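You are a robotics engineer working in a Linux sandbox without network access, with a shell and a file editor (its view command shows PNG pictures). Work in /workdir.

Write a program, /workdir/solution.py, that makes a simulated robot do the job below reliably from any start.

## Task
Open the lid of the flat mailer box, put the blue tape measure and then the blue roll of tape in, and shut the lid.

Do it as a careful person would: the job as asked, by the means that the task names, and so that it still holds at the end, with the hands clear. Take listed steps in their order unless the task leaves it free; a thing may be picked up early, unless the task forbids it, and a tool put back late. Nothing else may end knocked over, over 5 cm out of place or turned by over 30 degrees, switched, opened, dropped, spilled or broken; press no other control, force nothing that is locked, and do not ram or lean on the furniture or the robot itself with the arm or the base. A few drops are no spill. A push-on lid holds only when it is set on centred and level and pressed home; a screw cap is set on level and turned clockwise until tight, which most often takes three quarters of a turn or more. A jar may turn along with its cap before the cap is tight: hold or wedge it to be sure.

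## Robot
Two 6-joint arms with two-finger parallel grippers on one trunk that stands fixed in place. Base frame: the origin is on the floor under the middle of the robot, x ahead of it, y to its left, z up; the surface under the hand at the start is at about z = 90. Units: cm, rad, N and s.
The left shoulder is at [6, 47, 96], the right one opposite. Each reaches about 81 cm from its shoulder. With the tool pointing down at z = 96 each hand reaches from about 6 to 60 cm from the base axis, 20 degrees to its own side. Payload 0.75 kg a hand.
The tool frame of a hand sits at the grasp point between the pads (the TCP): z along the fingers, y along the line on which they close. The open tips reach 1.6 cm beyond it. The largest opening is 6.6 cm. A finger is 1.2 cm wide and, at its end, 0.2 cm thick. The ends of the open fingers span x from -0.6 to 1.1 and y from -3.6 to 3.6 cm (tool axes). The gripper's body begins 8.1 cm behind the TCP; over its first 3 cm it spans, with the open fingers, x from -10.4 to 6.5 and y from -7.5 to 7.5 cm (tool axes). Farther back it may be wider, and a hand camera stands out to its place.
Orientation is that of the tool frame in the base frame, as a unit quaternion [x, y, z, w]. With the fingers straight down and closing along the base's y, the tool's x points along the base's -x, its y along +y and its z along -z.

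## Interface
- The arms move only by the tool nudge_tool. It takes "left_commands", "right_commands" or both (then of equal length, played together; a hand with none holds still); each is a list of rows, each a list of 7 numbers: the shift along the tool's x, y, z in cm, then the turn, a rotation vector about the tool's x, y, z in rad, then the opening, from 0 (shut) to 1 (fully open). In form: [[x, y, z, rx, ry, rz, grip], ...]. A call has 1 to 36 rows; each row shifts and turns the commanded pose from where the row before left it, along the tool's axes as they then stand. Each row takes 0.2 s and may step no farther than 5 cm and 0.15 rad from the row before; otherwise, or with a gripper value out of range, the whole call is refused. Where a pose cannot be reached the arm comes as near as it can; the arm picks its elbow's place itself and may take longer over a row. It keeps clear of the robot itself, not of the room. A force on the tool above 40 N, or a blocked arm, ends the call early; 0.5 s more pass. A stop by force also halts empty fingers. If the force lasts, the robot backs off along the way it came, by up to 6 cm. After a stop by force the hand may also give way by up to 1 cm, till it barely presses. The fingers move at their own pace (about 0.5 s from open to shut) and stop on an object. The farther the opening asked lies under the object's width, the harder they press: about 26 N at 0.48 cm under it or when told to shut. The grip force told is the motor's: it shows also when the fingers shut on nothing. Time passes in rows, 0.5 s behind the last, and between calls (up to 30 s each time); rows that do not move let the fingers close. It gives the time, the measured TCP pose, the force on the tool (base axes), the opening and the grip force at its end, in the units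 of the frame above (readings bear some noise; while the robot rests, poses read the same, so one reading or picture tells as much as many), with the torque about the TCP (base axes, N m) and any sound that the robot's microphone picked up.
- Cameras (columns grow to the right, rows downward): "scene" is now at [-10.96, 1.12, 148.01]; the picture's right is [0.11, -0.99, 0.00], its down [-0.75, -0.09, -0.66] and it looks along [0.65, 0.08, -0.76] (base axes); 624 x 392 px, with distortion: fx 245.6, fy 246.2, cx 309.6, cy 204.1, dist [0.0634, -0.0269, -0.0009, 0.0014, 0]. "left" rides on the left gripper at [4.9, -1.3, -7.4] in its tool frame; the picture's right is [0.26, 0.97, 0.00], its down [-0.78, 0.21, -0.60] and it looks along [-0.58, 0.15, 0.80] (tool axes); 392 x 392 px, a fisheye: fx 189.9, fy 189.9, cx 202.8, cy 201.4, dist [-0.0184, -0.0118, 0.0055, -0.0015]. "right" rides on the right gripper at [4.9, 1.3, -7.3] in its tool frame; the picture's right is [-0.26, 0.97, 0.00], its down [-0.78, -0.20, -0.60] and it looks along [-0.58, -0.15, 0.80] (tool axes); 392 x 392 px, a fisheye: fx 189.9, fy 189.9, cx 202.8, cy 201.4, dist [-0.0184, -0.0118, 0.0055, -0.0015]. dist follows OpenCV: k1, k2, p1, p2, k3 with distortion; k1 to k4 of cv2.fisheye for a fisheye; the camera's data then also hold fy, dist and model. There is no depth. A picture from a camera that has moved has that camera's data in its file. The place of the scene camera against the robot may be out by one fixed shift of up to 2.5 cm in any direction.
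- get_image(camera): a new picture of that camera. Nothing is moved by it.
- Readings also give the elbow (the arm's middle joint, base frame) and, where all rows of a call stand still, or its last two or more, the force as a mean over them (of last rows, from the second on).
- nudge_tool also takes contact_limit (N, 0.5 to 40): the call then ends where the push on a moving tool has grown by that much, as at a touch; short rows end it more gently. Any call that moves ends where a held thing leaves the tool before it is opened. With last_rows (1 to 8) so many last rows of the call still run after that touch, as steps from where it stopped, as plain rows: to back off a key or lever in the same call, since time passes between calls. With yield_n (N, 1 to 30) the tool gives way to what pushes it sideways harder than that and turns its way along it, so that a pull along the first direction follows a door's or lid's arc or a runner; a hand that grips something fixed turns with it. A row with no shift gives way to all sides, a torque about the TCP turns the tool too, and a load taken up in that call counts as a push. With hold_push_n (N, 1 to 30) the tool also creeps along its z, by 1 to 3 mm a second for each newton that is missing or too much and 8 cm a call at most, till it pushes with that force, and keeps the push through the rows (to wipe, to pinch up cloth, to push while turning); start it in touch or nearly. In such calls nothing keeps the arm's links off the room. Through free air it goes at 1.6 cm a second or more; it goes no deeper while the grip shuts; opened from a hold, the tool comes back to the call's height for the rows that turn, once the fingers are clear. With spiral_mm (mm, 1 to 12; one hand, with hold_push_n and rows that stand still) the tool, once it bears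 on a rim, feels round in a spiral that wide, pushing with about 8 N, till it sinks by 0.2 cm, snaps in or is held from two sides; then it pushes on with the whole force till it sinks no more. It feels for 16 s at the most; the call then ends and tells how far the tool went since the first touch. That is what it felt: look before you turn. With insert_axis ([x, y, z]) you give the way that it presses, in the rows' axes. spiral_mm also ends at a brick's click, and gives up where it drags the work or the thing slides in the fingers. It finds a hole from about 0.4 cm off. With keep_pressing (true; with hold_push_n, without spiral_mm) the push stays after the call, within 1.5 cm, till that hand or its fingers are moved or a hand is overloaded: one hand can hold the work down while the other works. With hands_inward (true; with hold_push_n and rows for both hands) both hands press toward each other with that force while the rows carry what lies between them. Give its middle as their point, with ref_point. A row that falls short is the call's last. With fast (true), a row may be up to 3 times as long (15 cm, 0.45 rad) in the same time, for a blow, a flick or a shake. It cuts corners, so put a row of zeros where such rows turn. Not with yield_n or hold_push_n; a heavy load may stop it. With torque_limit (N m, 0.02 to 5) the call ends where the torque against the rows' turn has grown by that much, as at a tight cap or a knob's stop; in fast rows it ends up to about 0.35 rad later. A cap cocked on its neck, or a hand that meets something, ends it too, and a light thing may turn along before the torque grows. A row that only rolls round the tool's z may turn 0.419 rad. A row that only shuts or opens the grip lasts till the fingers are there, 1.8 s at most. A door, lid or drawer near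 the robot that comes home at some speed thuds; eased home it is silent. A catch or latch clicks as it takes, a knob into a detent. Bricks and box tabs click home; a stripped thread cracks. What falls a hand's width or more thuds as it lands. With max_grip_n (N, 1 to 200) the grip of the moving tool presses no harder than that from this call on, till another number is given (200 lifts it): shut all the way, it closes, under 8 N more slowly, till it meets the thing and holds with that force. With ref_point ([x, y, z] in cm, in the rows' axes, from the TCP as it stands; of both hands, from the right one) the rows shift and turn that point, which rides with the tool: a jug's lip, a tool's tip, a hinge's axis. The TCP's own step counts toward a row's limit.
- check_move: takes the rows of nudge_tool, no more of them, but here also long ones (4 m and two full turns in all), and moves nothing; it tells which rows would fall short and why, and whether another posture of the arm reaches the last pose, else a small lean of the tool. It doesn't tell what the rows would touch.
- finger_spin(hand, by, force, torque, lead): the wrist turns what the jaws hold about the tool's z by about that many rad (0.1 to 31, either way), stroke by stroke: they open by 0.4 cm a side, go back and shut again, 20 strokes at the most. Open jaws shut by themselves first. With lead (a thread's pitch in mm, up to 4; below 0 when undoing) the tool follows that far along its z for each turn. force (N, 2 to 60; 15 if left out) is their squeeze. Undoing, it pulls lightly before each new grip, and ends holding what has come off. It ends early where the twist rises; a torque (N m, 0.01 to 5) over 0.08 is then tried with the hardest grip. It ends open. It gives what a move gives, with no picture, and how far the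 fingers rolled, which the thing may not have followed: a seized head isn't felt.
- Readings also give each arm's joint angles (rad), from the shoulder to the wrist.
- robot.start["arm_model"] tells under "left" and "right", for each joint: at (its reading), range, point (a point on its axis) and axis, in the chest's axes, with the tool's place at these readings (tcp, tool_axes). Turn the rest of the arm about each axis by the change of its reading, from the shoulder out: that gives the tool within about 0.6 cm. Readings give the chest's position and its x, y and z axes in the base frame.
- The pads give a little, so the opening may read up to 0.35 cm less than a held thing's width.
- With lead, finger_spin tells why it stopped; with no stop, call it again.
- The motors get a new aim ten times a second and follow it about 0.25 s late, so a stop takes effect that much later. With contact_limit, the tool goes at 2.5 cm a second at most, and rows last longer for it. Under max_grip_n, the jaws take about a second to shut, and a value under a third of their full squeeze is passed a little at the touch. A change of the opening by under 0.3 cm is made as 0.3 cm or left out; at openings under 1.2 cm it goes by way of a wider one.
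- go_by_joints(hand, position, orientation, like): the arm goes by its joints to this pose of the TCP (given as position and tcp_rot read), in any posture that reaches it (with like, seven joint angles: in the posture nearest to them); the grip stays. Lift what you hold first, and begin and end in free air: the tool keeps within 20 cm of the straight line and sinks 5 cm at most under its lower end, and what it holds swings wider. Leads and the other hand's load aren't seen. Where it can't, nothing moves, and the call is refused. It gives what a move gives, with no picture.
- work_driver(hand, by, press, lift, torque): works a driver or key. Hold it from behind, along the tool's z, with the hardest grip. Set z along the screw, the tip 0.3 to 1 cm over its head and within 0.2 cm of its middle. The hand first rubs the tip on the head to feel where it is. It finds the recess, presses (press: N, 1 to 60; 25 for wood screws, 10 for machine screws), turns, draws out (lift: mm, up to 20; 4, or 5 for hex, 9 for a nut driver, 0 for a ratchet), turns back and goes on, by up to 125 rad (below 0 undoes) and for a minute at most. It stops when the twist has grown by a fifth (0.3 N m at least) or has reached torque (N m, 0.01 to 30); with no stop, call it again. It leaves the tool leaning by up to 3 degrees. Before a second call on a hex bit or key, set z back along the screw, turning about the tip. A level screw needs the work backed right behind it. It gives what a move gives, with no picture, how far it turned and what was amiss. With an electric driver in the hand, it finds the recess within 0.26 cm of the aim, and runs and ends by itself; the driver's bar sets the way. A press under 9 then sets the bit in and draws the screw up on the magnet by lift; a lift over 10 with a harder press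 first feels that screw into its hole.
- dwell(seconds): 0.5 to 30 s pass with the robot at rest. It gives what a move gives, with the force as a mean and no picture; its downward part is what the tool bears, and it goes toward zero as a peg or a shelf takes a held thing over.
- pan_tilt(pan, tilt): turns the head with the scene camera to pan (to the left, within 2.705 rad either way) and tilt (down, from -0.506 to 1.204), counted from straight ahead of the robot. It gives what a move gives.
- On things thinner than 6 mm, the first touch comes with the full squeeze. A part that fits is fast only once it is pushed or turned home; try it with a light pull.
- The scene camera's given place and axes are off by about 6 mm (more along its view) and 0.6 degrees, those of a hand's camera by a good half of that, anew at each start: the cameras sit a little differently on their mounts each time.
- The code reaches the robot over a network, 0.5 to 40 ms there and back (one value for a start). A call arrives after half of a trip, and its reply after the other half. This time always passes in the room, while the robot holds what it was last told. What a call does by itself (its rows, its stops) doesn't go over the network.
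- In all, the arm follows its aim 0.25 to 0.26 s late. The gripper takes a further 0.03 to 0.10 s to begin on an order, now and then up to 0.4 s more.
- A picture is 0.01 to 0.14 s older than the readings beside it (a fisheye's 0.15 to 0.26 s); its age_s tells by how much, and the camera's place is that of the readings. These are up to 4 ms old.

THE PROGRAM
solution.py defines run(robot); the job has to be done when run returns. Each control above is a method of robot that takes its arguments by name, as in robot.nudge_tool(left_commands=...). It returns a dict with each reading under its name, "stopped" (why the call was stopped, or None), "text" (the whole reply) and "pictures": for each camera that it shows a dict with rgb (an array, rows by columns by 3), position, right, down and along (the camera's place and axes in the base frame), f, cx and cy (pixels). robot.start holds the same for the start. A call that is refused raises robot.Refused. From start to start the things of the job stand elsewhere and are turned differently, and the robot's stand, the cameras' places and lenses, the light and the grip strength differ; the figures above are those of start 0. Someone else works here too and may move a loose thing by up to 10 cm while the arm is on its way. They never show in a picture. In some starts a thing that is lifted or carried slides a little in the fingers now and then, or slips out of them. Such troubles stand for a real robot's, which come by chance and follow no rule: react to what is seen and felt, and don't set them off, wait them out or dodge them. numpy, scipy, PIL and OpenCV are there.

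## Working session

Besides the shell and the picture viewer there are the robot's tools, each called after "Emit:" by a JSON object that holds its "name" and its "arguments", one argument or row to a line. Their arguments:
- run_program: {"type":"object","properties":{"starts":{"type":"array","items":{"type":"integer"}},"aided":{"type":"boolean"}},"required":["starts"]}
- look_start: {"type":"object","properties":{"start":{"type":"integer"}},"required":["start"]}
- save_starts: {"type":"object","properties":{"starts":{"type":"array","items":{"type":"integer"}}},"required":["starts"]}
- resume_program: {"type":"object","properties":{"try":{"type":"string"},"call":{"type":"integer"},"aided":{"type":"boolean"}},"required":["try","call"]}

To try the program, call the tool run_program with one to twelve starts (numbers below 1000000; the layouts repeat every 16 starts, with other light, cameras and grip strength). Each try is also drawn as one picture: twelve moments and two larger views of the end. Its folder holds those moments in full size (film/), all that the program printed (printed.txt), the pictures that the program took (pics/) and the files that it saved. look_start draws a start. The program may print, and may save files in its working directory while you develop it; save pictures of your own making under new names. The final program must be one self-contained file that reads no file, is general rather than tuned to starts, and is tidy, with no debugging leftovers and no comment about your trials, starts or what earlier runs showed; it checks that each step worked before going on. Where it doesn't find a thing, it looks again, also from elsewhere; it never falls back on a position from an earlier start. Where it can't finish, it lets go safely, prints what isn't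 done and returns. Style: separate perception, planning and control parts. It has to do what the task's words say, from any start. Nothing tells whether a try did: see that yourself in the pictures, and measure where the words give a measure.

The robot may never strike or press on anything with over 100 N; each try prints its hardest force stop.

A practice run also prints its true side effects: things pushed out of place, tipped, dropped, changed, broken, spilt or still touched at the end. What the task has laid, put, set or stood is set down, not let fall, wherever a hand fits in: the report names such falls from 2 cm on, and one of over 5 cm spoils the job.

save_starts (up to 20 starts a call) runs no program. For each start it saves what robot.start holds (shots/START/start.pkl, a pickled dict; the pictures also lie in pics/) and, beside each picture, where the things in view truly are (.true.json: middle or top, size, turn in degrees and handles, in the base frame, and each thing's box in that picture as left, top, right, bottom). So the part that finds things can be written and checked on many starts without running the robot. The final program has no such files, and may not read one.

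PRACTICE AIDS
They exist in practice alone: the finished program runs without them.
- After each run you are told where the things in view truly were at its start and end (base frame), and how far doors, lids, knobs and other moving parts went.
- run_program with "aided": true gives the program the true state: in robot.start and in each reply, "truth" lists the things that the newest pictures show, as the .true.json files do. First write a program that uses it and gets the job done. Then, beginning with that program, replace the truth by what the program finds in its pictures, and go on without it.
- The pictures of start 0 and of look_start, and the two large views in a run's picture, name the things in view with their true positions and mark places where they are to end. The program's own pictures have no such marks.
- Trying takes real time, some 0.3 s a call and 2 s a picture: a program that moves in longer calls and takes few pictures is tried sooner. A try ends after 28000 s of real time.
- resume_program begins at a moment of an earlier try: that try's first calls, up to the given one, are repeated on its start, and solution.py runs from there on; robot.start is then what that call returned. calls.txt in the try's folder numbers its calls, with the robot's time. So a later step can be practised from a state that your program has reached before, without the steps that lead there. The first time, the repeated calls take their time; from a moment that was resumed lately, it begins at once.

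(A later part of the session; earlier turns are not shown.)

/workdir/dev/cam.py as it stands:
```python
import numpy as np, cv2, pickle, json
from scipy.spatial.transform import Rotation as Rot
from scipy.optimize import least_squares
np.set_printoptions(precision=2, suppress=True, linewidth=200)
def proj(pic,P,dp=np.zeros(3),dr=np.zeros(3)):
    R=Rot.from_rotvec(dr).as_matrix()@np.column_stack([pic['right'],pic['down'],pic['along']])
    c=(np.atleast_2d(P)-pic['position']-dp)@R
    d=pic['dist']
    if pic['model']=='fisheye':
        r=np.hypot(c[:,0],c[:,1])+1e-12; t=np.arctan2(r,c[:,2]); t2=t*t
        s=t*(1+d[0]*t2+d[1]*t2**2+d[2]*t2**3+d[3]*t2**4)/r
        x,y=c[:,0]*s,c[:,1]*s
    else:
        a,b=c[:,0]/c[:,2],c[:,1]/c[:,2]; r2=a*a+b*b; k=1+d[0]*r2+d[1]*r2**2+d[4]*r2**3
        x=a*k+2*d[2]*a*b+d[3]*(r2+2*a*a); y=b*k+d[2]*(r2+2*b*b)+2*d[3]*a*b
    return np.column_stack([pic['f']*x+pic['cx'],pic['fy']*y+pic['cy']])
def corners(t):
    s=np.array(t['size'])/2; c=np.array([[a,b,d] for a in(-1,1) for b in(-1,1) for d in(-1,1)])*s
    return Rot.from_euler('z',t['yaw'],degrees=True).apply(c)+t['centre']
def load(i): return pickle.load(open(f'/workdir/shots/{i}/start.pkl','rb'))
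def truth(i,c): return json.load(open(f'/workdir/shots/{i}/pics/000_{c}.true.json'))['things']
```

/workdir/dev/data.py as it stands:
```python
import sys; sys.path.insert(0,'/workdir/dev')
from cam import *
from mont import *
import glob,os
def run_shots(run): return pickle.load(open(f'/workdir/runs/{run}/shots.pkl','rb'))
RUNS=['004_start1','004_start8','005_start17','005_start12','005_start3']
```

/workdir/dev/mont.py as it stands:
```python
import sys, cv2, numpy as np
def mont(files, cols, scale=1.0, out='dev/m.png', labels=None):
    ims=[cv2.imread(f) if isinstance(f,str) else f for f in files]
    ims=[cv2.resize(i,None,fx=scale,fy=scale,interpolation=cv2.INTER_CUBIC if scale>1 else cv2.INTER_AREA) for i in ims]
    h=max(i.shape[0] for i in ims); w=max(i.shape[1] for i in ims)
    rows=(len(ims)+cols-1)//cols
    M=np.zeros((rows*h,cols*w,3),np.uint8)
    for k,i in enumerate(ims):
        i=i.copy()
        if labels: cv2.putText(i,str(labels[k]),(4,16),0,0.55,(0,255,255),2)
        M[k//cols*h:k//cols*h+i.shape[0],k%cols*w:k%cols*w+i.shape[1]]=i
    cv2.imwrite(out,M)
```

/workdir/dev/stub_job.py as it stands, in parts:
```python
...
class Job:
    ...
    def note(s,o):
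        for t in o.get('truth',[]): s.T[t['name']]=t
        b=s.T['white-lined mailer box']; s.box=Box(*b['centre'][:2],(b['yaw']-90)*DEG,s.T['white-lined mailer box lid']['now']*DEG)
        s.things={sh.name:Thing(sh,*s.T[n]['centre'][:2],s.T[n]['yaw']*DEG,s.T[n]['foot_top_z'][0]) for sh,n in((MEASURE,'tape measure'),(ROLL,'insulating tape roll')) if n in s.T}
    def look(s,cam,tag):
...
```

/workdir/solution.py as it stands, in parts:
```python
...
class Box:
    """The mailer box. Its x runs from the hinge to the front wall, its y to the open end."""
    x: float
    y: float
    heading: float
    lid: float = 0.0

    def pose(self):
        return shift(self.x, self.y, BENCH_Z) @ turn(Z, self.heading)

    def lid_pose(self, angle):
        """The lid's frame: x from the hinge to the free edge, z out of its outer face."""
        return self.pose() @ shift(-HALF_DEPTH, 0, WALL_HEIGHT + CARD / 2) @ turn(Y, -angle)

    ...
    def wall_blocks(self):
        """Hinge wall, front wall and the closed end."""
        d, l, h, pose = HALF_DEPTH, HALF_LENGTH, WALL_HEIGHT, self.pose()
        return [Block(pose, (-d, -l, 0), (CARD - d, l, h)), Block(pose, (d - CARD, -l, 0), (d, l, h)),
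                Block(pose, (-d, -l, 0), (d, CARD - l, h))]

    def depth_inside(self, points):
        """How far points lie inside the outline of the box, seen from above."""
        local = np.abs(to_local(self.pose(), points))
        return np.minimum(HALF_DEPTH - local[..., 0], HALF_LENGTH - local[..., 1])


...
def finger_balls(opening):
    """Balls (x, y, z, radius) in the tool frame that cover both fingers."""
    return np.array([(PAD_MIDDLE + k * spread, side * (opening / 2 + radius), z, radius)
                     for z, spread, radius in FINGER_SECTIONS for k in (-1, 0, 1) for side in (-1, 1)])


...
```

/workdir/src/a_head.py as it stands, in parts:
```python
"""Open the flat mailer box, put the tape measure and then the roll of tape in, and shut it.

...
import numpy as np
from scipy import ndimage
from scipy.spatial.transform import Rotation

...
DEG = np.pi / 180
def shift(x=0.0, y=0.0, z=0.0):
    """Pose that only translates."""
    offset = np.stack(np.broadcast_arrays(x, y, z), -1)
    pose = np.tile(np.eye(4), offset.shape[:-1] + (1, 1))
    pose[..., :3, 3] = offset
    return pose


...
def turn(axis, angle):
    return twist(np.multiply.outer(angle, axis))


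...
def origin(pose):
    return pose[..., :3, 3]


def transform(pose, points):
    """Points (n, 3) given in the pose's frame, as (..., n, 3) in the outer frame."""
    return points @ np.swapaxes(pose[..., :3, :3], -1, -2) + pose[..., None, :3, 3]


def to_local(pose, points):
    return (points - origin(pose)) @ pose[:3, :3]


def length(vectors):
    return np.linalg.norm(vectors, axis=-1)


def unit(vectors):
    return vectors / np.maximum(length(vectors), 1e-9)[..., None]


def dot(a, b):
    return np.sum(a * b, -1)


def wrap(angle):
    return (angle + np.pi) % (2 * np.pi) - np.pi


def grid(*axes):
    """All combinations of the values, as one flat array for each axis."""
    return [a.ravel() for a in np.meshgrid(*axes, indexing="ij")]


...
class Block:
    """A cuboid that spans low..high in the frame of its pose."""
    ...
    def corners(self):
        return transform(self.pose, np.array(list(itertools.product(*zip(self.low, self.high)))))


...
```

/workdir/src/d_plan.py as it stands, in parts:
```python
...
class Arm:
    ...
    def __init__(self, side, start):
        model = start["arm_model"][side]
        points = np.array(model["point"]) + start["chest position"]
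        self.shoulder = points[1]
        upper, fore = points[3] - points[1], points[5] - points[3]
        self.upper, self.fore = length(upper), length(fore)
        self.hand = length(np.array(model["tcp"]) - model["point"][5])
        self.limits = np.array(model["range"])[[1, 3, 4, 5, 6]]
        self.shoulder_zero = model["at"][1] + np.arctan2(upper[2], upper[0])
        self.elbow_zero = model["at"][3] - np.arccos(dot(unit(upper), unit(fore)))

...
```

View /workdir/dev/m0.png

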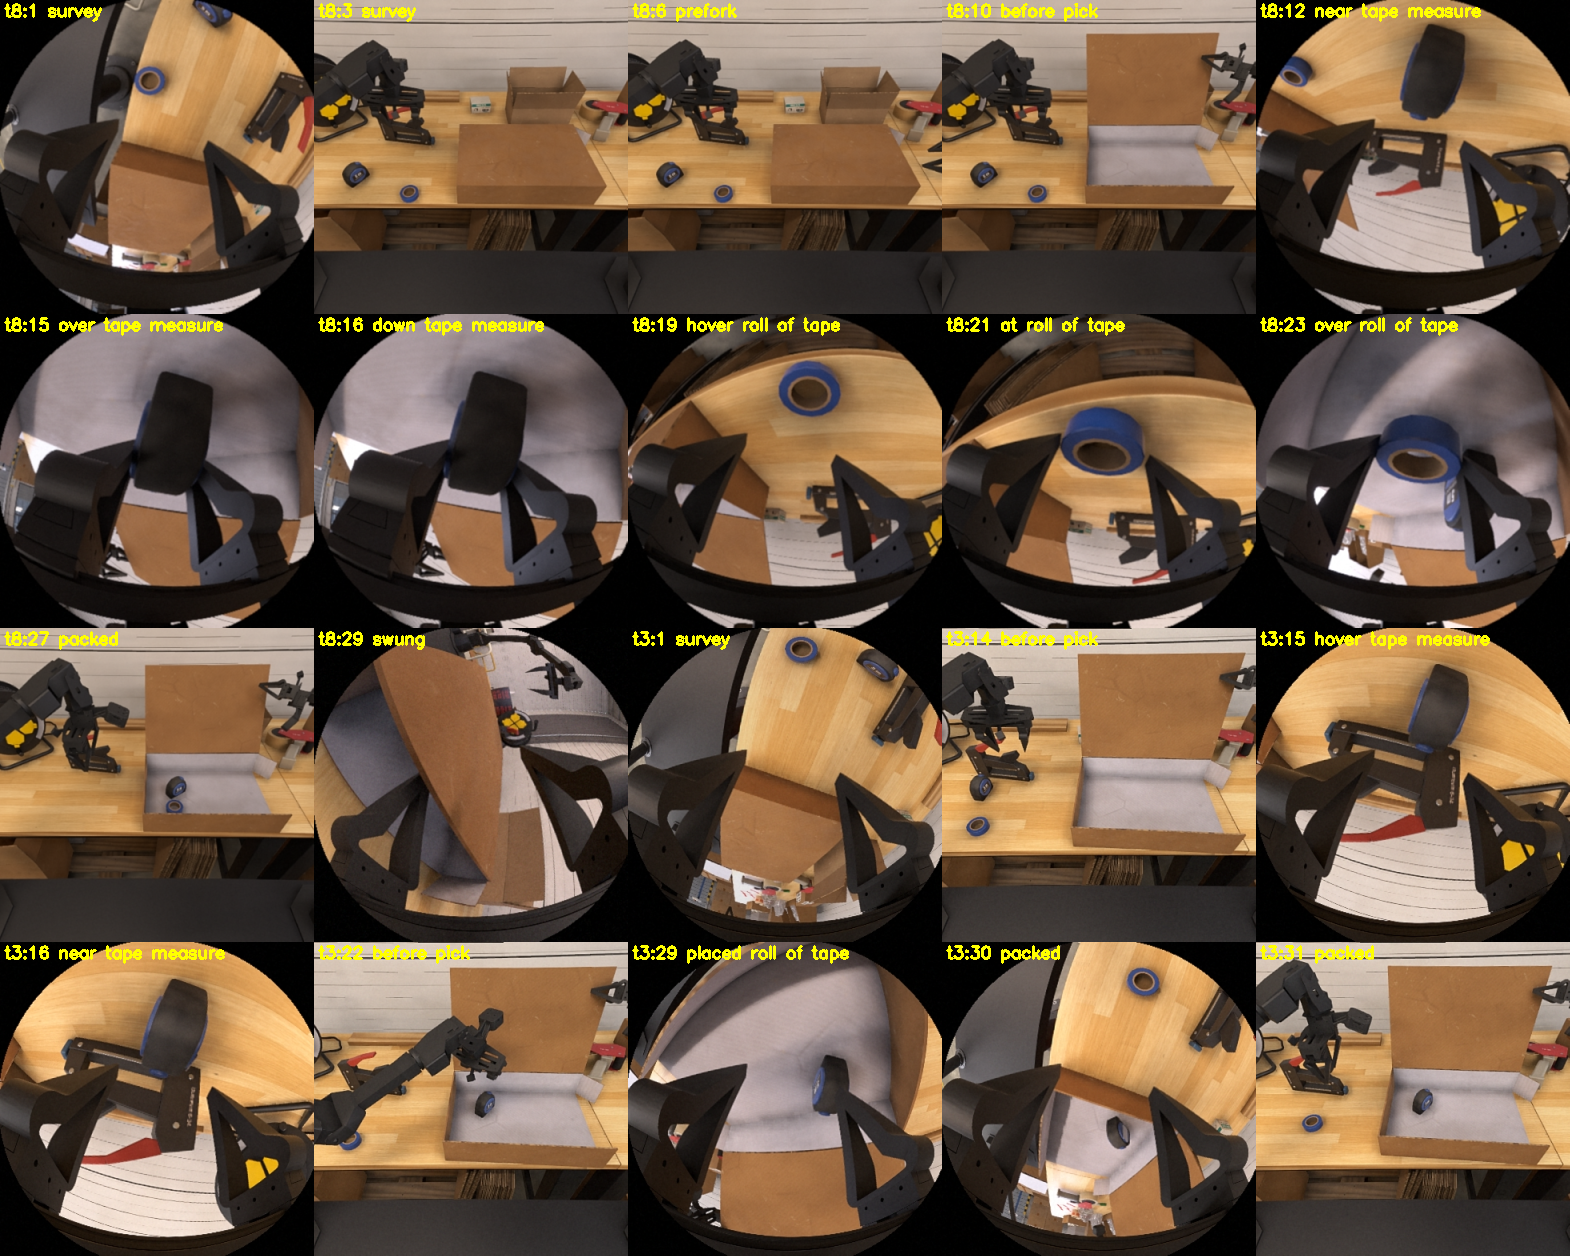

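```bash
cd /workdir && python3 - <<'E'
import sys; sys.path.insert(0,'/workdir/dev')
from data import *
def feat(c): 
    c=cv2.GaussianBlur(c.astype(np.float32),(0,0),0.7)+4; return np.log(c[...,0]/c[...,1]),np.log(c[...,2]/c[...,1]),np.log(c[...,1])
ims=[]
pics=[load(i)['pictures']['scene'] for i in (0,3,10)]+[run_shots('005_start3')['shots'][31]['pic'],run_shots('005_start12')['shots'][20]['pic']]
for pic in pics:
    r,b,v=feat(pic['rgb'])
    f=r+0.5*b
    f=f-np.median(f[(r>0.15)&(b<-0.35)&(v>4.7)])
    a=cv2.applyColorMap(np.clip((f+0.15)/0.4*255,0,255).astype(np.uint8),cv2.COLORMAP_TURBO)
    c=cv2.applyColorMap(np.clip((b-r+1)/2*255,0,255).astype(np.uint8),cv2.COLORMAP_TURBO)
    d=cv2.applyColorMap(np.clip((v-2.5)/3*255,0,255).astype(np.uint8),cv2.COLORMAP_TURBO)
    ims+=[a[40:340,60:],c[40:340,60:],d[40:340,60:]]
mont(ims,3,1,'/workdir/dev/m0.png')
E
```

```text
(no output)
```

View /workdir/dev/m0.png

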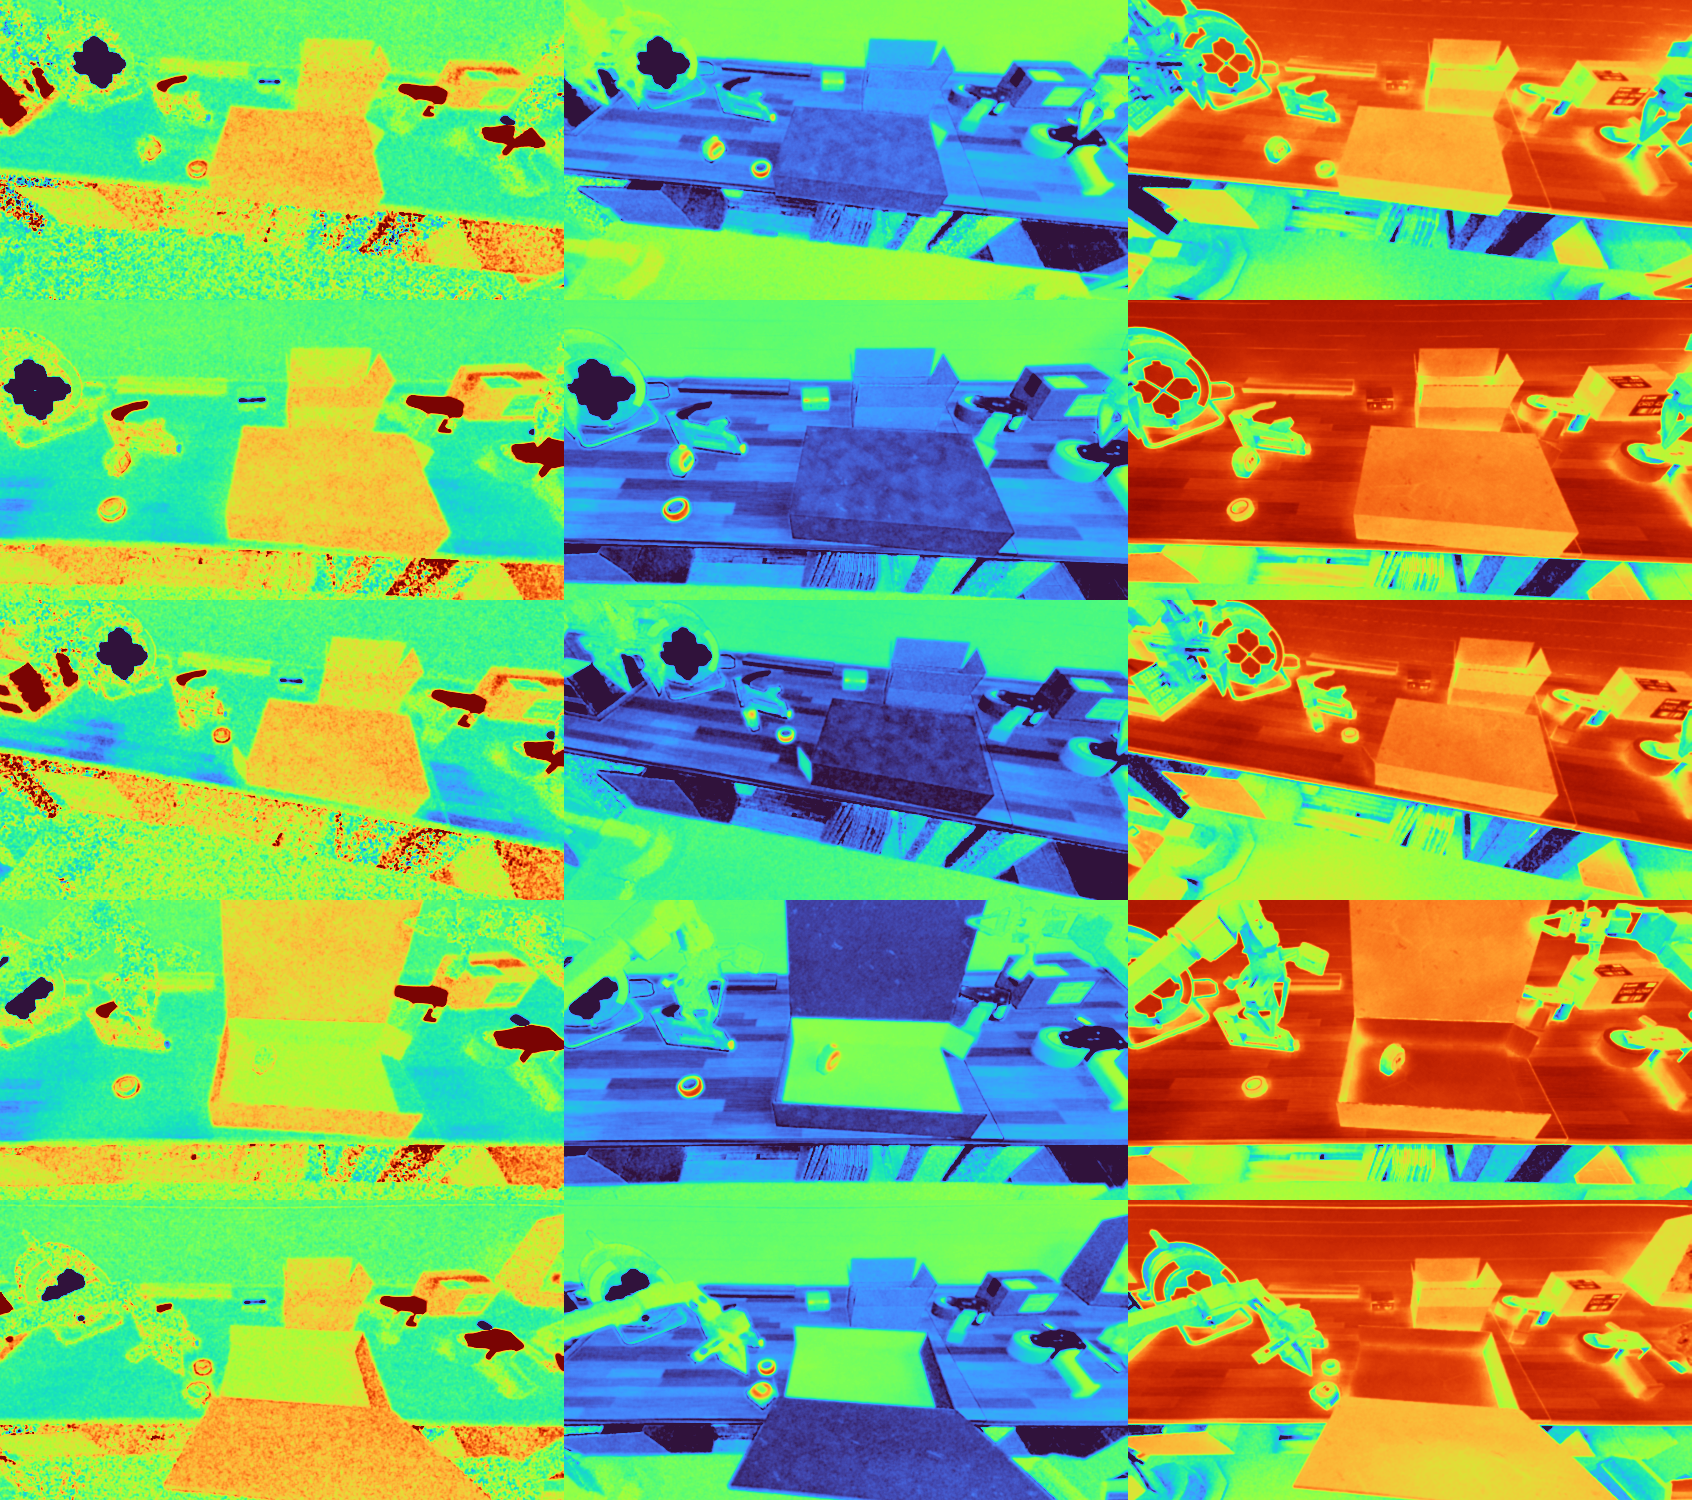

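```bash
cd /workdir && python3 - <<'E'
import sys; sys.path.insert(0,'/workdir/dev')
from data import *
ims=[]
for run,idx in (('004_start1',None),('005_start17',None),('004_start8',None)):
    S=run_shots(run)['shots']
    for s in S:
        if s['tag'] in('near tape measure','hover tape measure','placed tape measure') or (s['tag']=='survey' and s['cam']=='left' and run=='004_start1'):
            t=s['truth']['tape measure']; q=proj(s['pic'],t['centre'])[0]
            im=cv2.getRectSubPix(s['pic']['rgb'][:,:,::-1].copy(),(150,150),(float(q[0]),float(q[1])))
            ims.append(np.clip((im/255.)**0.6*255,0,255).astype(np.uint8))
print(len(ims))
mont(ims,4,2.6,'/workdir/dev/m0.png')
E
```

```text
11
```

View /workdir/dev/m0.png

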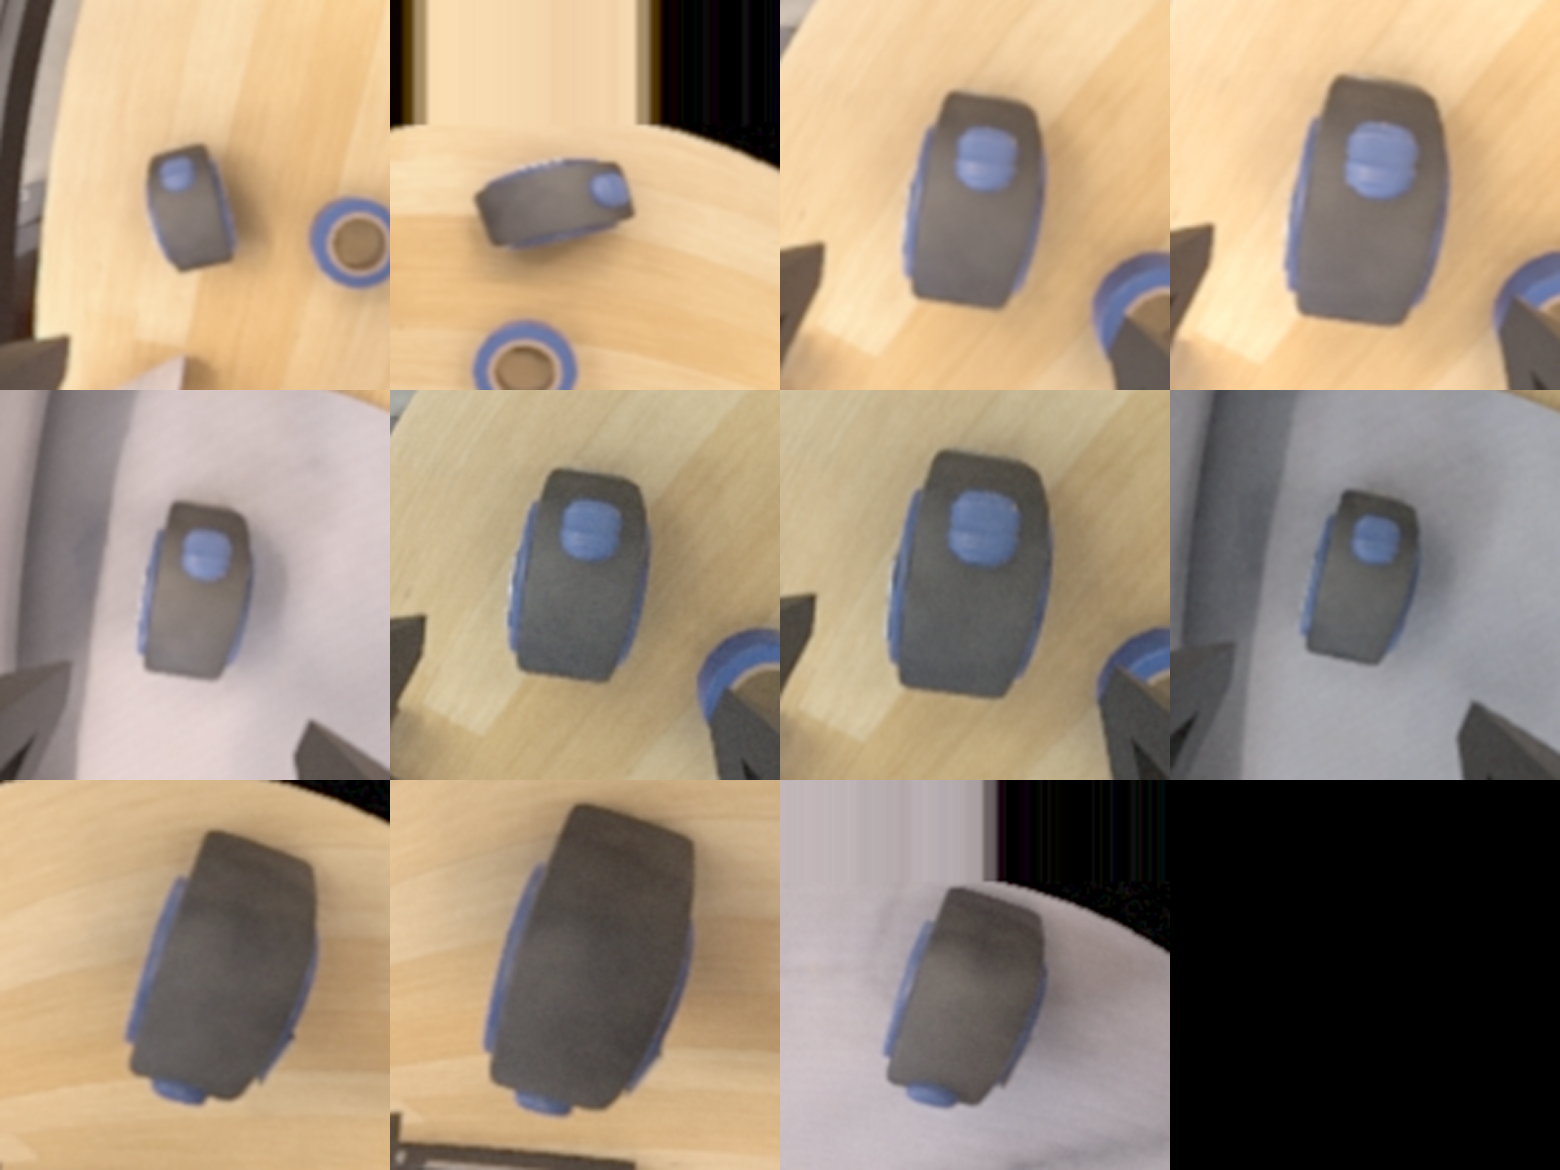

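```bash
cd /workdir && cp -r src src_v0 && python3 - <<'E'
s=open('src/a_head.py').read()
s=s.replace("from scipy import ndimage\n","from scipy import ndimage, optimize\n")
s=s.replace('''def grid(*axes):''','''def ramp(values, zero, one):
    """0 at zero, 1 at one, and no more or less beyond them."""
    return np.clip((values - zero) / (one - zero), 0, 1)


def grid(*axes):''')
open('src/a_head.py','w').write(s)
E
cat > src/b_models.py <<'E'
# ======================================================================================
# Models of the box, the things and the hand
# ======================================================================================

BENCH_Z = 90.0
HALF_DEPTH, HALF_LENGTH, WALL_HEIGHT, CARD = 14.5, 21.0, 8.8, 0.4
FLAP_LENGTH, FLAP_ANGLE = 7.0, 43 * DEG
LID_STOP = 150 * DEG

# What a surface looks like. A CASE is black or blue, a LABEL blue with print, a HOLE anything but blue.
NOTHING, BROWN, WHITE, BLACK, BLUE, CASE, LABEL, HOLE, WOOD = range(9)


def cuboid(xs, ys, zs):
    return np.column_stack(grid(xs, ys, zs)).astype(float)


@dataclass
class Box:
    """The mailer box. Its x runs from the hinge to the front wall, its y to the open end."""
    x: float
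    y: float
    heading: float
    lid: float = 0.0
    z: float = BENCH_Z

    def pose(self):
        return shift(self.x, self.y, self.z) @ turn(Z, self.heading)

    def lid_pose(self, angle):
        """The lid's frame: x from the hinge to the free edge, z out of its outer face."""
        return self.pose() @ shift(-HALF_DEPTH, 0, WALL_HEIGHT + CARD / 2) @ turn(Y, -angle)

    def lid_block(self, half_thickness=CARD / 2):
        return Block(self.lid_pose(self.lid), (0, -HALF_LENGTH, -half_thickness),
                     (2 * HALF_DEPTH, HALF_LENGTH, half_thickness))

    def flap_block(self):
        root = shift(0.3 - HALF_DEPTH, HALF_LENGTH - 0.3) @ turn(Z, FLAP_ANGLE)
        return Block(self.pose() @ root, (0, -CARD / 2, 0.5), (FLAP_LENGTH, CARD / 2, WALL_HEIGHT))

    def wall_blocks(self):
        """Hinge wall, front wall and the closed end."""
        d, l, h, pose = HALF_DEPTH, HALF_LENGTH, WALL_HEIGHT, self.pose()
        return [Block(pose, (-d, -l, 0), (CARD - d, l, h)), Block(pose, (d - CARD, -l, 0), (d, l, h)),
                Block(pose, (-d, -l, 0), (d, CARD - l, h))]

    def depth_inside(self, points):
        """How far points lie inside the outline of the box, seen from above."""
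        local = np.abs(to_local(self.pose(), points))
        return np.minimum(HALF_DEPTH - local[..., 0], HALF_LENGTH - local[..., 1])

    def patches(self, eye):
        """Convex patches (points, look) as an eye above the box sees them, from back to front."""
        pose = self.pose()
        x, y, _ = to_local(pose, eye)
        walls = list(zip(self.wall_blocks(), (x < -HALF_DEPTH, x > HALF_DEPTH, y < -HALF_LENGTH), (WHITE, WHITE, BROWN)))
        floor = cuboid((-HALF_DEPTH, HALF_DEPTH), (-HALF_LENGTH, HALF_LENGTH), (CARD,))
        return ([(transform(pose, floor), WHITE)]
                + [(wall.corners(), lining) for wall, from_outside, lining in walls if not from_outside]
                + [(self.flap_block().corners(), WHITE)]
                + [(wall.corners(), BROWN) for wall, from_outside, _ in walls if from_outside]
                + [(self.lid_block().corners(), BROWN)])


@dataclass(frozen=True, eq=False)
class Shape:
    """A thing in one way of resting: what it looks like, and how it is to be gripped.

    faces are (points, look, normal); a face with a normal shows from that side only.
    """
    name: str
    faces: tuple
    width: float
    grip_yaws: tuple
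    grip_shifts: tuple
    tip_height: float
    openings: tuple

    @property
    def hull(self):
        return self.faces[0][0]

    @property
    def height(self):
        return self.hull[:, 2].max()


def arc(radius, count, end=2 * np.pi):
    angles = np.linspace(0, end, count, endpoint=end < 2 * np.pi)
    return radius * np.column_stack([np.cos(angles), np.sin(angles)])


def prism(outline, *levels):
    return np.array([(x, y, z) for z in levels for x, y in outline])


def placed(faces, pose):
    return tuple((transform(pose, points), look, None if normal is None else pose[:3, :3] @ normal)
                 for points, look, normal in faces)


ROLL_FACES = ((prism(arc(2.75, 16), 0, 1.9), BLUE, None), (prism(arc(1.9, 16), 1.9), HOLE, Z))
MEASURE_OUTLINE = np.vstack([arc(3.5, 11, np.pi) + (0, 3.15), [(-3.5, 0), (3.5, 0)]])
MEASURE_DISC = arc(2.8, 14) + (0, 3.45)
MEASURE_FACES = ((prism(MEASURE_OUTLINE, -1.45, 1.45), CASE, None), (prism(MEASURE_DISC, -1.65, 1.65), CASE, None),
                 (prism(MEASURE_DISC, 1.65), LABEL, Z), (prism(MEASURE_DISC, -1.65), LABEL, -Z))

ROLL = Shape("roll of tape", ROLL_FACES, 5.5, tuple(np.arange(24) * 15 * DEG), (0.0,), 0.45, (6.6,))
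MEASURE = Shape("tape measure", placed(MEASURE_FACES, turn(X, np.pi / 2)), 3.25, (0.0, np.pi), (0.0, -1.0, 1.0), 2.9, (6.6, 5.2))
MEASURE_LYING = Shape("tape measure", placed(MEASURE_FACES, shift(0, -3.3, 1.65)), 6.3, (0.0, np.pi), (2.0,), 0.6, (6.6,))


@dataclass
class Thing:
    shape: Shape
    x: float
    y: float
    yaw: float = 0.0
    z: float = BENCH_Z

    def pose(self):
        return shift(self.x, self.y, self.z) @ turn(Z, self.yaw)

    def middle(self):
        return np.array([self.x, self.y, self.z + self.shape.height / 2])

    def block(self):
        return Block(self.pose(), self.shape.hull.min(0), self.shape.hull.max(0))

    def patches(self, eye):
        return [(points, look) for points, look, normal in placed(self.shape.faces, self.pose())
                if normal is None or dot(normal, eye - points[0]) > 0]


FULL_OPENING, TIP_REACH, TIP_HALF_WIDTH, PAD_MIDDLE = 6.6, 1.6, 0.85, 0.25
FINGER_SECTIONS = ((1.25, 0.5, 0.35), (0.2, 0.75, 0.45), (-1.3, 1.0, 0.65), (-3.0, 1.25, 0.9),
                   (-5.0, 1.55, 1.2), (-7.0, 1.5, 1.3))
BODY_BALLS = np.array([(x, y, -9.7, 1.8) for x in (-0.8, 1.1) for y in (-6, -3, 0, 3, 6)]
                      + [(5.2, y, -7.9, 1.4) for y in (-1.3, 1.3)]
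                      + [(-8.7, 0, -11.3, 3.1), (-5, 0, -12, 2.2), (3.3, 0, -9, 1.6),
                         (0, 0, -13.5, 3.2), (0, 0, -17, 3.5)])


def finger_balls(opening):
    """Balls (x, y, z, radius) in the tool frame that cover both fingers."""
    return np.array([(PAD_MIDDLE + k * spread, side * (opening / 2 + radius), z, radius)
                     for z, spread, radius in FINGER_SECTIONS for k in (-1, 0, 1) for side in (-1, 1)])


def hand_balls(opening):
    return np.vstack([finger_balls(opening), BODY_BALLS])


E
cat > src/c_see.py <<'E'
# ======================================================================================
# Perception
# ======================================================================================

def classify(rgb):
    """How well each pixel suits each look, from -1 to 1. Colours are judged against the bench's wood."""
    red, green, blue = np.moveaxis(np.log(cv2.GaussianBlur(rgb.astype(np.float32), (0, 0), 0.6) + 4), -1, 0)
    tint, cool, light = red + 0.5 * blue - 1.5 * green, blue - red, green
    warm = (cool < -0.45) & (cool > -1.2) & (rgb[..., 0] < 246)
    if warm.sum() > 1500:
        wood = warm & (light >= np.percentile(light[warm], 65))
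        tint, cool, light = (values - np.median(values[wood]) for values in (tint, cool, light))
    else:
        cool, light = cool + 0.7, light - np.percentile(light, 85)
    is_blue = ramp(cool, 0.85, 1.1) * ramp(tint, -0.12, -0.04) * ramp(light, -2.6, -2.2)
    is_black = np.maximum(ramp(cool, 0.15, 0.4) * ramp(light, -0.45, -0.85), ramp(light, -1.2, -1.6))
    is_white = ramp(cool, 0.25, 0.5) * ramp(light, -1.0, -0.6) * (1 - is_blue)
    is_brown = ramp(tint, 0.03, 0.1) * ramp(tint, 0.4, 0.3) * ramp(cool, 0.14, 0.02) * ramp(light, -1.5, -1.0)
    is_wood = ramp(cool, 0.38, 0.28) * ramp(np.abs(tint), 0.3, 0.2) * ramp(light, -1.1, -0.8)
    is_case = np.maximum(is_black, is_blue)
    looks = {BROWN: is_brown, WHITE: is_white, BLACK: is_black, BLUE: is_blue, CASE: is_case,
             LABEL: is_case + is_blue - 0.25, HOLE: 1 - is_blue, WOOD: is_wood}
    return np.array([2 * looks[look] - 1 if look else 0 * light for look in range(len(looks) + 1)], np.float32)


class View:
    """A picture with its camera, and the evidence in it for each look."""

    def __init__(self, picture, offset=(0, 0, 0)):
        self.lens = picture
        self.eye = np.array(picture["position"]) + offset
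        self.axes = np.column_stack([picture["right"], picture["down"], picture["along"]])
        self.evidence = classify(picture["rgb"])
        self.clear = np.ones(self.evidence.shape[1:], np.uint8)
        if picture["model"] == "fisheye":
            rows, columns = np.indices(self.clear.shape)
            self.clear[np.hypot(columns - picture["cx"], rows - picture["cy"]) > 0.49 * len(rows)] = 0

    def project(self, points):
        local = (points - self.eye) @ self.axes
        k = self.lens["dist"]
        if self.lens["model"] == "fisheye":
            off_axis = np.maximum(length(local[..., :2]), 1e-9)
            angle = np.arctan2(off_axis, local[..., 2])
            square = np.minimum(angle, 1.4) ** 2
            bent = angle * (1 + square * (k[0] + square * (k[1] + square * (k[2] + square * k[3]))))
            flat = local[..., :2] * (bent / off_axis)[..., None]
        else:
            flat = local[..., :2] / np.maximum(local[..., 2:], 1e-3)
            square = np.minimum(dot(flat, flat), 2.5)[..., None]
            flat = flat * (1 + square * (k[0] + square * k[1]))
        return flat * (self.lens["f"], self.lens["fy"]) + (self.lens["cx"], self.lens["cy"])

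    def scale(self, points):
        """Pixels to a cm at these points."""
        return self.lens["f"] / length(points - self.eye)

    def hide(self, balls):
        """Leaves out the pixels behind balls (x, y, z, radius)."""
        for pixel, radius in zip(self.project(balls[:, :3]), balls[:, 3] * self.scale(balls[:, :3])):
            cv2.circle(self.clear, tuple(np.clip(pixel, -9999, 9999).astype(int).tolist()), int(1.15 * radius) + 2, 0, -1)

    def paint(self, canvas, patches, corner=0, zoom=1.0):
        for points, look in patches:
            pixels = np.clip((self.project(points) - corner) * zoom, -9999, 9999)
            cv2.fillConvexPoly(canvas, cv2.convexHull(np.round(16 * pixels).astype(np.int32)), int(look), shift=4)
        return canvas

    def outline(self, solids, margin):
        """Mask of the pixels within margin (pixels) of these solids."""
        canvas = np.zeros_like(self.clear)
        for solid in solids:
            self.paint(canvas, solid.patches(self.eye))
        return ndimage.binary_dilation(canvas, iterations=margin)

    def sample(self, image, points):
        """The image's values where the points show; 0 outside of it."""
        pixels = self.project(points)
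        return ndimage.map_coordinates(image.astype(np.float32), [pixels[..., 1], pixels[..., 0]], order=1)


class Window:
    """The part of a view round a point, in which drawn models are compared with the evidence."""

    def __init__(self, view, middle, radius, size, edge_width):
        self.view = view
        scale = 1.2 * view.scale(middle)
        self.corner = view.project(middle) - radius * scale
        self.zoom = size / (2 * radius * scale)
        warp = np.column_stack([np.eye(2), -self.corner]) * self.zoom
        self.clear = cv2.warpAffine(view.clear.astype(np.float32), warp, (size, size))
        self.evidence = np.array([cv2.warpAffine(layer, warp, (size, size)) for layer in view.evidence]) * self.clear

        def blurred(image):
            return cv2.GaussianBlur(image, (0, 0), edge_width * scale * self.zoom)

        surround = np.array([blurred(layer) for layer in self.evidence]) / (blurred(self.clear) + 0.02)
        self.contrast = self.evidence - 0.8 * surround * self.clear
        self.index = np.arange(size * size)
        self.pixel_area = (1.2 / (scale * self.zoom)) ** 2

    def draw(self, solid):
        canvas = np.zeros(self.clear.shape, np.uint8)
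        return self.view.paint(canvas, solid.patches(self.view.eye), self.corner, self.zoom).ravel()

    def score(self, solid):
        """How well the solid's patches stand out from what is round them, in square cm."""
        return self.pixel_area * self.contrast.reshape(-1, len(self.index))[self.draw(solid), self.index].sum()

    def agreement(self, solid):
        """The mean evidence on the solid's patches, and the part of them that is in sight."""
        looks = self.draw(solid)
        in_sight = self.clear.ravel()[looks > 0].sum()
        total = self.evidence.reshape(-1, len(self.index))[looks, self.index].sum()
        return total / (in_sight + 1), in_sight / (np.count_nonzero(looks) + 1)


def climb(score, steps, evaluations=200):
    """The change, made of the rows of steps, that gives the highest score nearby."""
    steps, best = np.asarray(steps, float), np.zeros(len(steps))
    for size in (1.0, -0.4):
        simplex = np.vstack([best, best + size * np.eye(len(steps))])
        best = optimize.minimize(lambda p: -score(p @ steps), best, method="Nelder-Mead", options=dict(
            initial_simplex=simplex, xatol=0.02, fatol=np.inf, maxfev=evaluations // 2)).x
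    return best @ steps


def peaks(values, spacing, least, count):
    """Flat indices of the highest local maxima."""
    found = np.flatnonzero((values == ndimage.maximum_filter(values, spacing)) & (values > least))
    return found[np.argsort(-values.ravel()[found])][:count]


def bench_cells(height):
    """Points at this height over the work area, one to a cm, as rows of equal x."""
    return np.stack(np.meshgrid(np.arange(10.0, 81), np.arange(-75.0, 76), BENCH_Z + height, indexing="ij"), -1)


# ---- the box ----

def box_window(view, box):
    return Window(view, origin(box.pose()) + 8 * Z, 42, 300, 2.5)


def refine_box(window, box, free_height=False):
    steps = [(1, 0, 0, 0), (0, 1, 0, 0), (0, 0, 2 * DEG, 0)]
    if free_height:
        x, y, z = 1.5 * unit(origin(box.lid_pose(0)) - window.view.eye)
        steps.append((x, y, 0, z))

    def changed(change):
        return replace(box, x=box.x + change[0], y=box.y + change[1], heading=box.heading + change[2], z=box.z + change[3])

    return changed(climb(lambda change: window.score(changed(change)), steps))


def find_shut_box(view):
    """The shut box, or None. Its height is fitted too, as it tells how far off the camera is."""
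    cells = bench_cells(WALL_HEIGHT / 2)[:, :, 0]
    brown = ndimage.uniform_filter(view.sample(view.evidence[BROWN] * view.clear, cells), (29, 39))
    found = []
    for x, y, _ in cells.reshape(-1, 3)[peaks(brown, 15, 0.2, 2)]:
        window = box_window(view, Box(x, y, 0))
        guess = max((Box(x + dx, y + dy, heading) for dx, dy, heading
                     in zip(*grid((-4, -2, 0, 2), (-2, 0, 2), np.arange(-30, 31, 7.5) * DEG))), key=window.score)
        guess = refine_box(window, guess, True)
        box = max((refine_box(window, replace(guess, heading=guess.heading + half_turn), True)
                   for half_turn in (0, np.pi)), key=window.score)
        if window.agreement(box)[0] > 0.5:
            found.append((window.score(box), box))
    return max(found, key=lambda entry: entry[0])[1] if found else None


E
cat > dev/lib.py <<'E'
import sys; sys.path.insert(0,'/workdir/dev')
import glob
_src=''.join(open(f).read() for f in sorted(glob.glob('/workdir/src/*.py')))
exec(compile(_src,'all','exec'))
from data import load,truth,run_shots,RUNS,mont,pickle
np.set_printoptions(precision=2, suppress=True, linewidth=200)
def tdict(T): return T if isinstance(T,dict) else {t['name']:t for t in T}
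def tbox(T):
    b=T['white-lined mailer box']; return Box(*b['centre'][:2],(b['yaw']-90)*DEG,T['white-lined mailer box lid']['now']*DEG)
def tthings(T):
    out={}
    for sh,n in((MEASURE,'tape measure'),(ROLL,'insulating tape roll')):
        t=T[n]
        if sh is MEASURE and t['tilt']>60: sh=MEASURE_LYING
        out[sh.name]=Thing(sh,*t['centre'][:2],t['yaw']*DEG,t['foot_top_z'][0])
    return out
def overlay(view,solids,zoom=1.0,corner=(0,0),size=None,gamma=0.7):
    im=view.lens['rgb'][:,:,::-1]; corner=np.array(corner,float)
    size=size or (int(im.shape[1]*zoom),int(im.shape[0]*zoom))
    im=cv2.warpAffine(np.ascontiguousarray(im),np.column_stack([np.eye(2),-corner])*zoom,size,flags=cv2.INTER_CUBIC)
    im=np.clip((im/255.)**gamma*255,0,255).astype(np.uint8)
    for s in solids:
        c=view.paint(np.zeros(im.shape[:2],np.uint8),s.patches(view.eye),corner,zoom)
        e=(c!=np.roll(c,1,0))|(c!=np.roll(c,1,1)); im[e]=(0,255,0)
    return im
E
cat > dev/t_box.py <<'E'
from lib import *
import time
ims=[]
for i in range(16):
    st=load(i); T=tdict(truth(i,'scene')); tb=tbox(T); v=View(st['pictures']['scene']); t=time.time()
    b=find_shut_box(v); w=box_window(v,b)
    other=refine_box(w,replace(b,heading=b.heading+np.pi),True)
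    print(i,'err',np.array([b.x-tb.x,b.y-tb.y,b.z-90,wrap(b.heading-tb.heading)/DEG]),'score %.0f other %.0f'%(w.score(b),w.score(other)),np.array(w.agreement(b)),'%.1fs'%(time.time()-t))
    ims.append(overlay(v,[b],1.4,v.project(origin(b.pose()))-(140,110),(392,280)))
mont(ims,4,1,'/workdir/dev/m0.png',list(range(16)))
E
cd dev && python3 t_box.py
```

```text
0 err [-0.49  0.01  0.35  0.24] score 476 other 461 [0.93 1.  ] 1.3s
1 err [0.33 1.36 0.27 0.33] score 443 other 432 [0.84 1.  ] 2.2s
2 err [-0.26  1.97 -0.43  0.35] score 472 other 454 [0.93 1.  ] 1.3s
3 err [-1.32 -0.45  1.56 -0.56] score 518 other 496 [0.96 1.  ] 2.3s
4 err [-0.79 -2.31  0.33  0.12] score 543 other 524 [0.94 1.  ] 2.3s
5 err [-1.11 -0.8  -0.13  0.4 ] score 548 other 521 [0.95 1.  ] 1.0s
6 err [ 0.65 -0.46 -0.16 -1.02] score 506 other 483 [0.97 1.  ] 1.1s
7 err [2.61 1.35 0.3  0.57] score 526 other 510 [0.91 1.  ] 0.6s
8 err [ 0.23  1.01 -0.61 -0.35] score 494 other 475 [0.96 1.  ] 1.2s
9 err [1.14 1.36 0.06 0.09] score 480 other 462 [0.95 1.  ] 1.2s
10 err [ 2.13  1.83 -0.13  0.01] score 481 other 460 [0.83 1.  ] 0.8s
11 err [-0.89  1.02  0.32 -0.9 ] score 488 other 472 [0.95 1.  ] 1.1s
12 err [ 1.63 -0.5   0.28 -0.28] score 504 other 489 [0.94 1.  ] 0.7s
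13 err [ 0.66 -1.55 -0.83 -0.12] score 501 other 482 [0.9 1. ] 1.2s
14 err [ 1.38 -0.28  0.04  0.24] score 484 other 458 [0.94 1.  ] 1.7s
15 err [-0.36 -1.34  0.82  1.54] score 509 other 495 [0.93 1.  ] 0.7s
```

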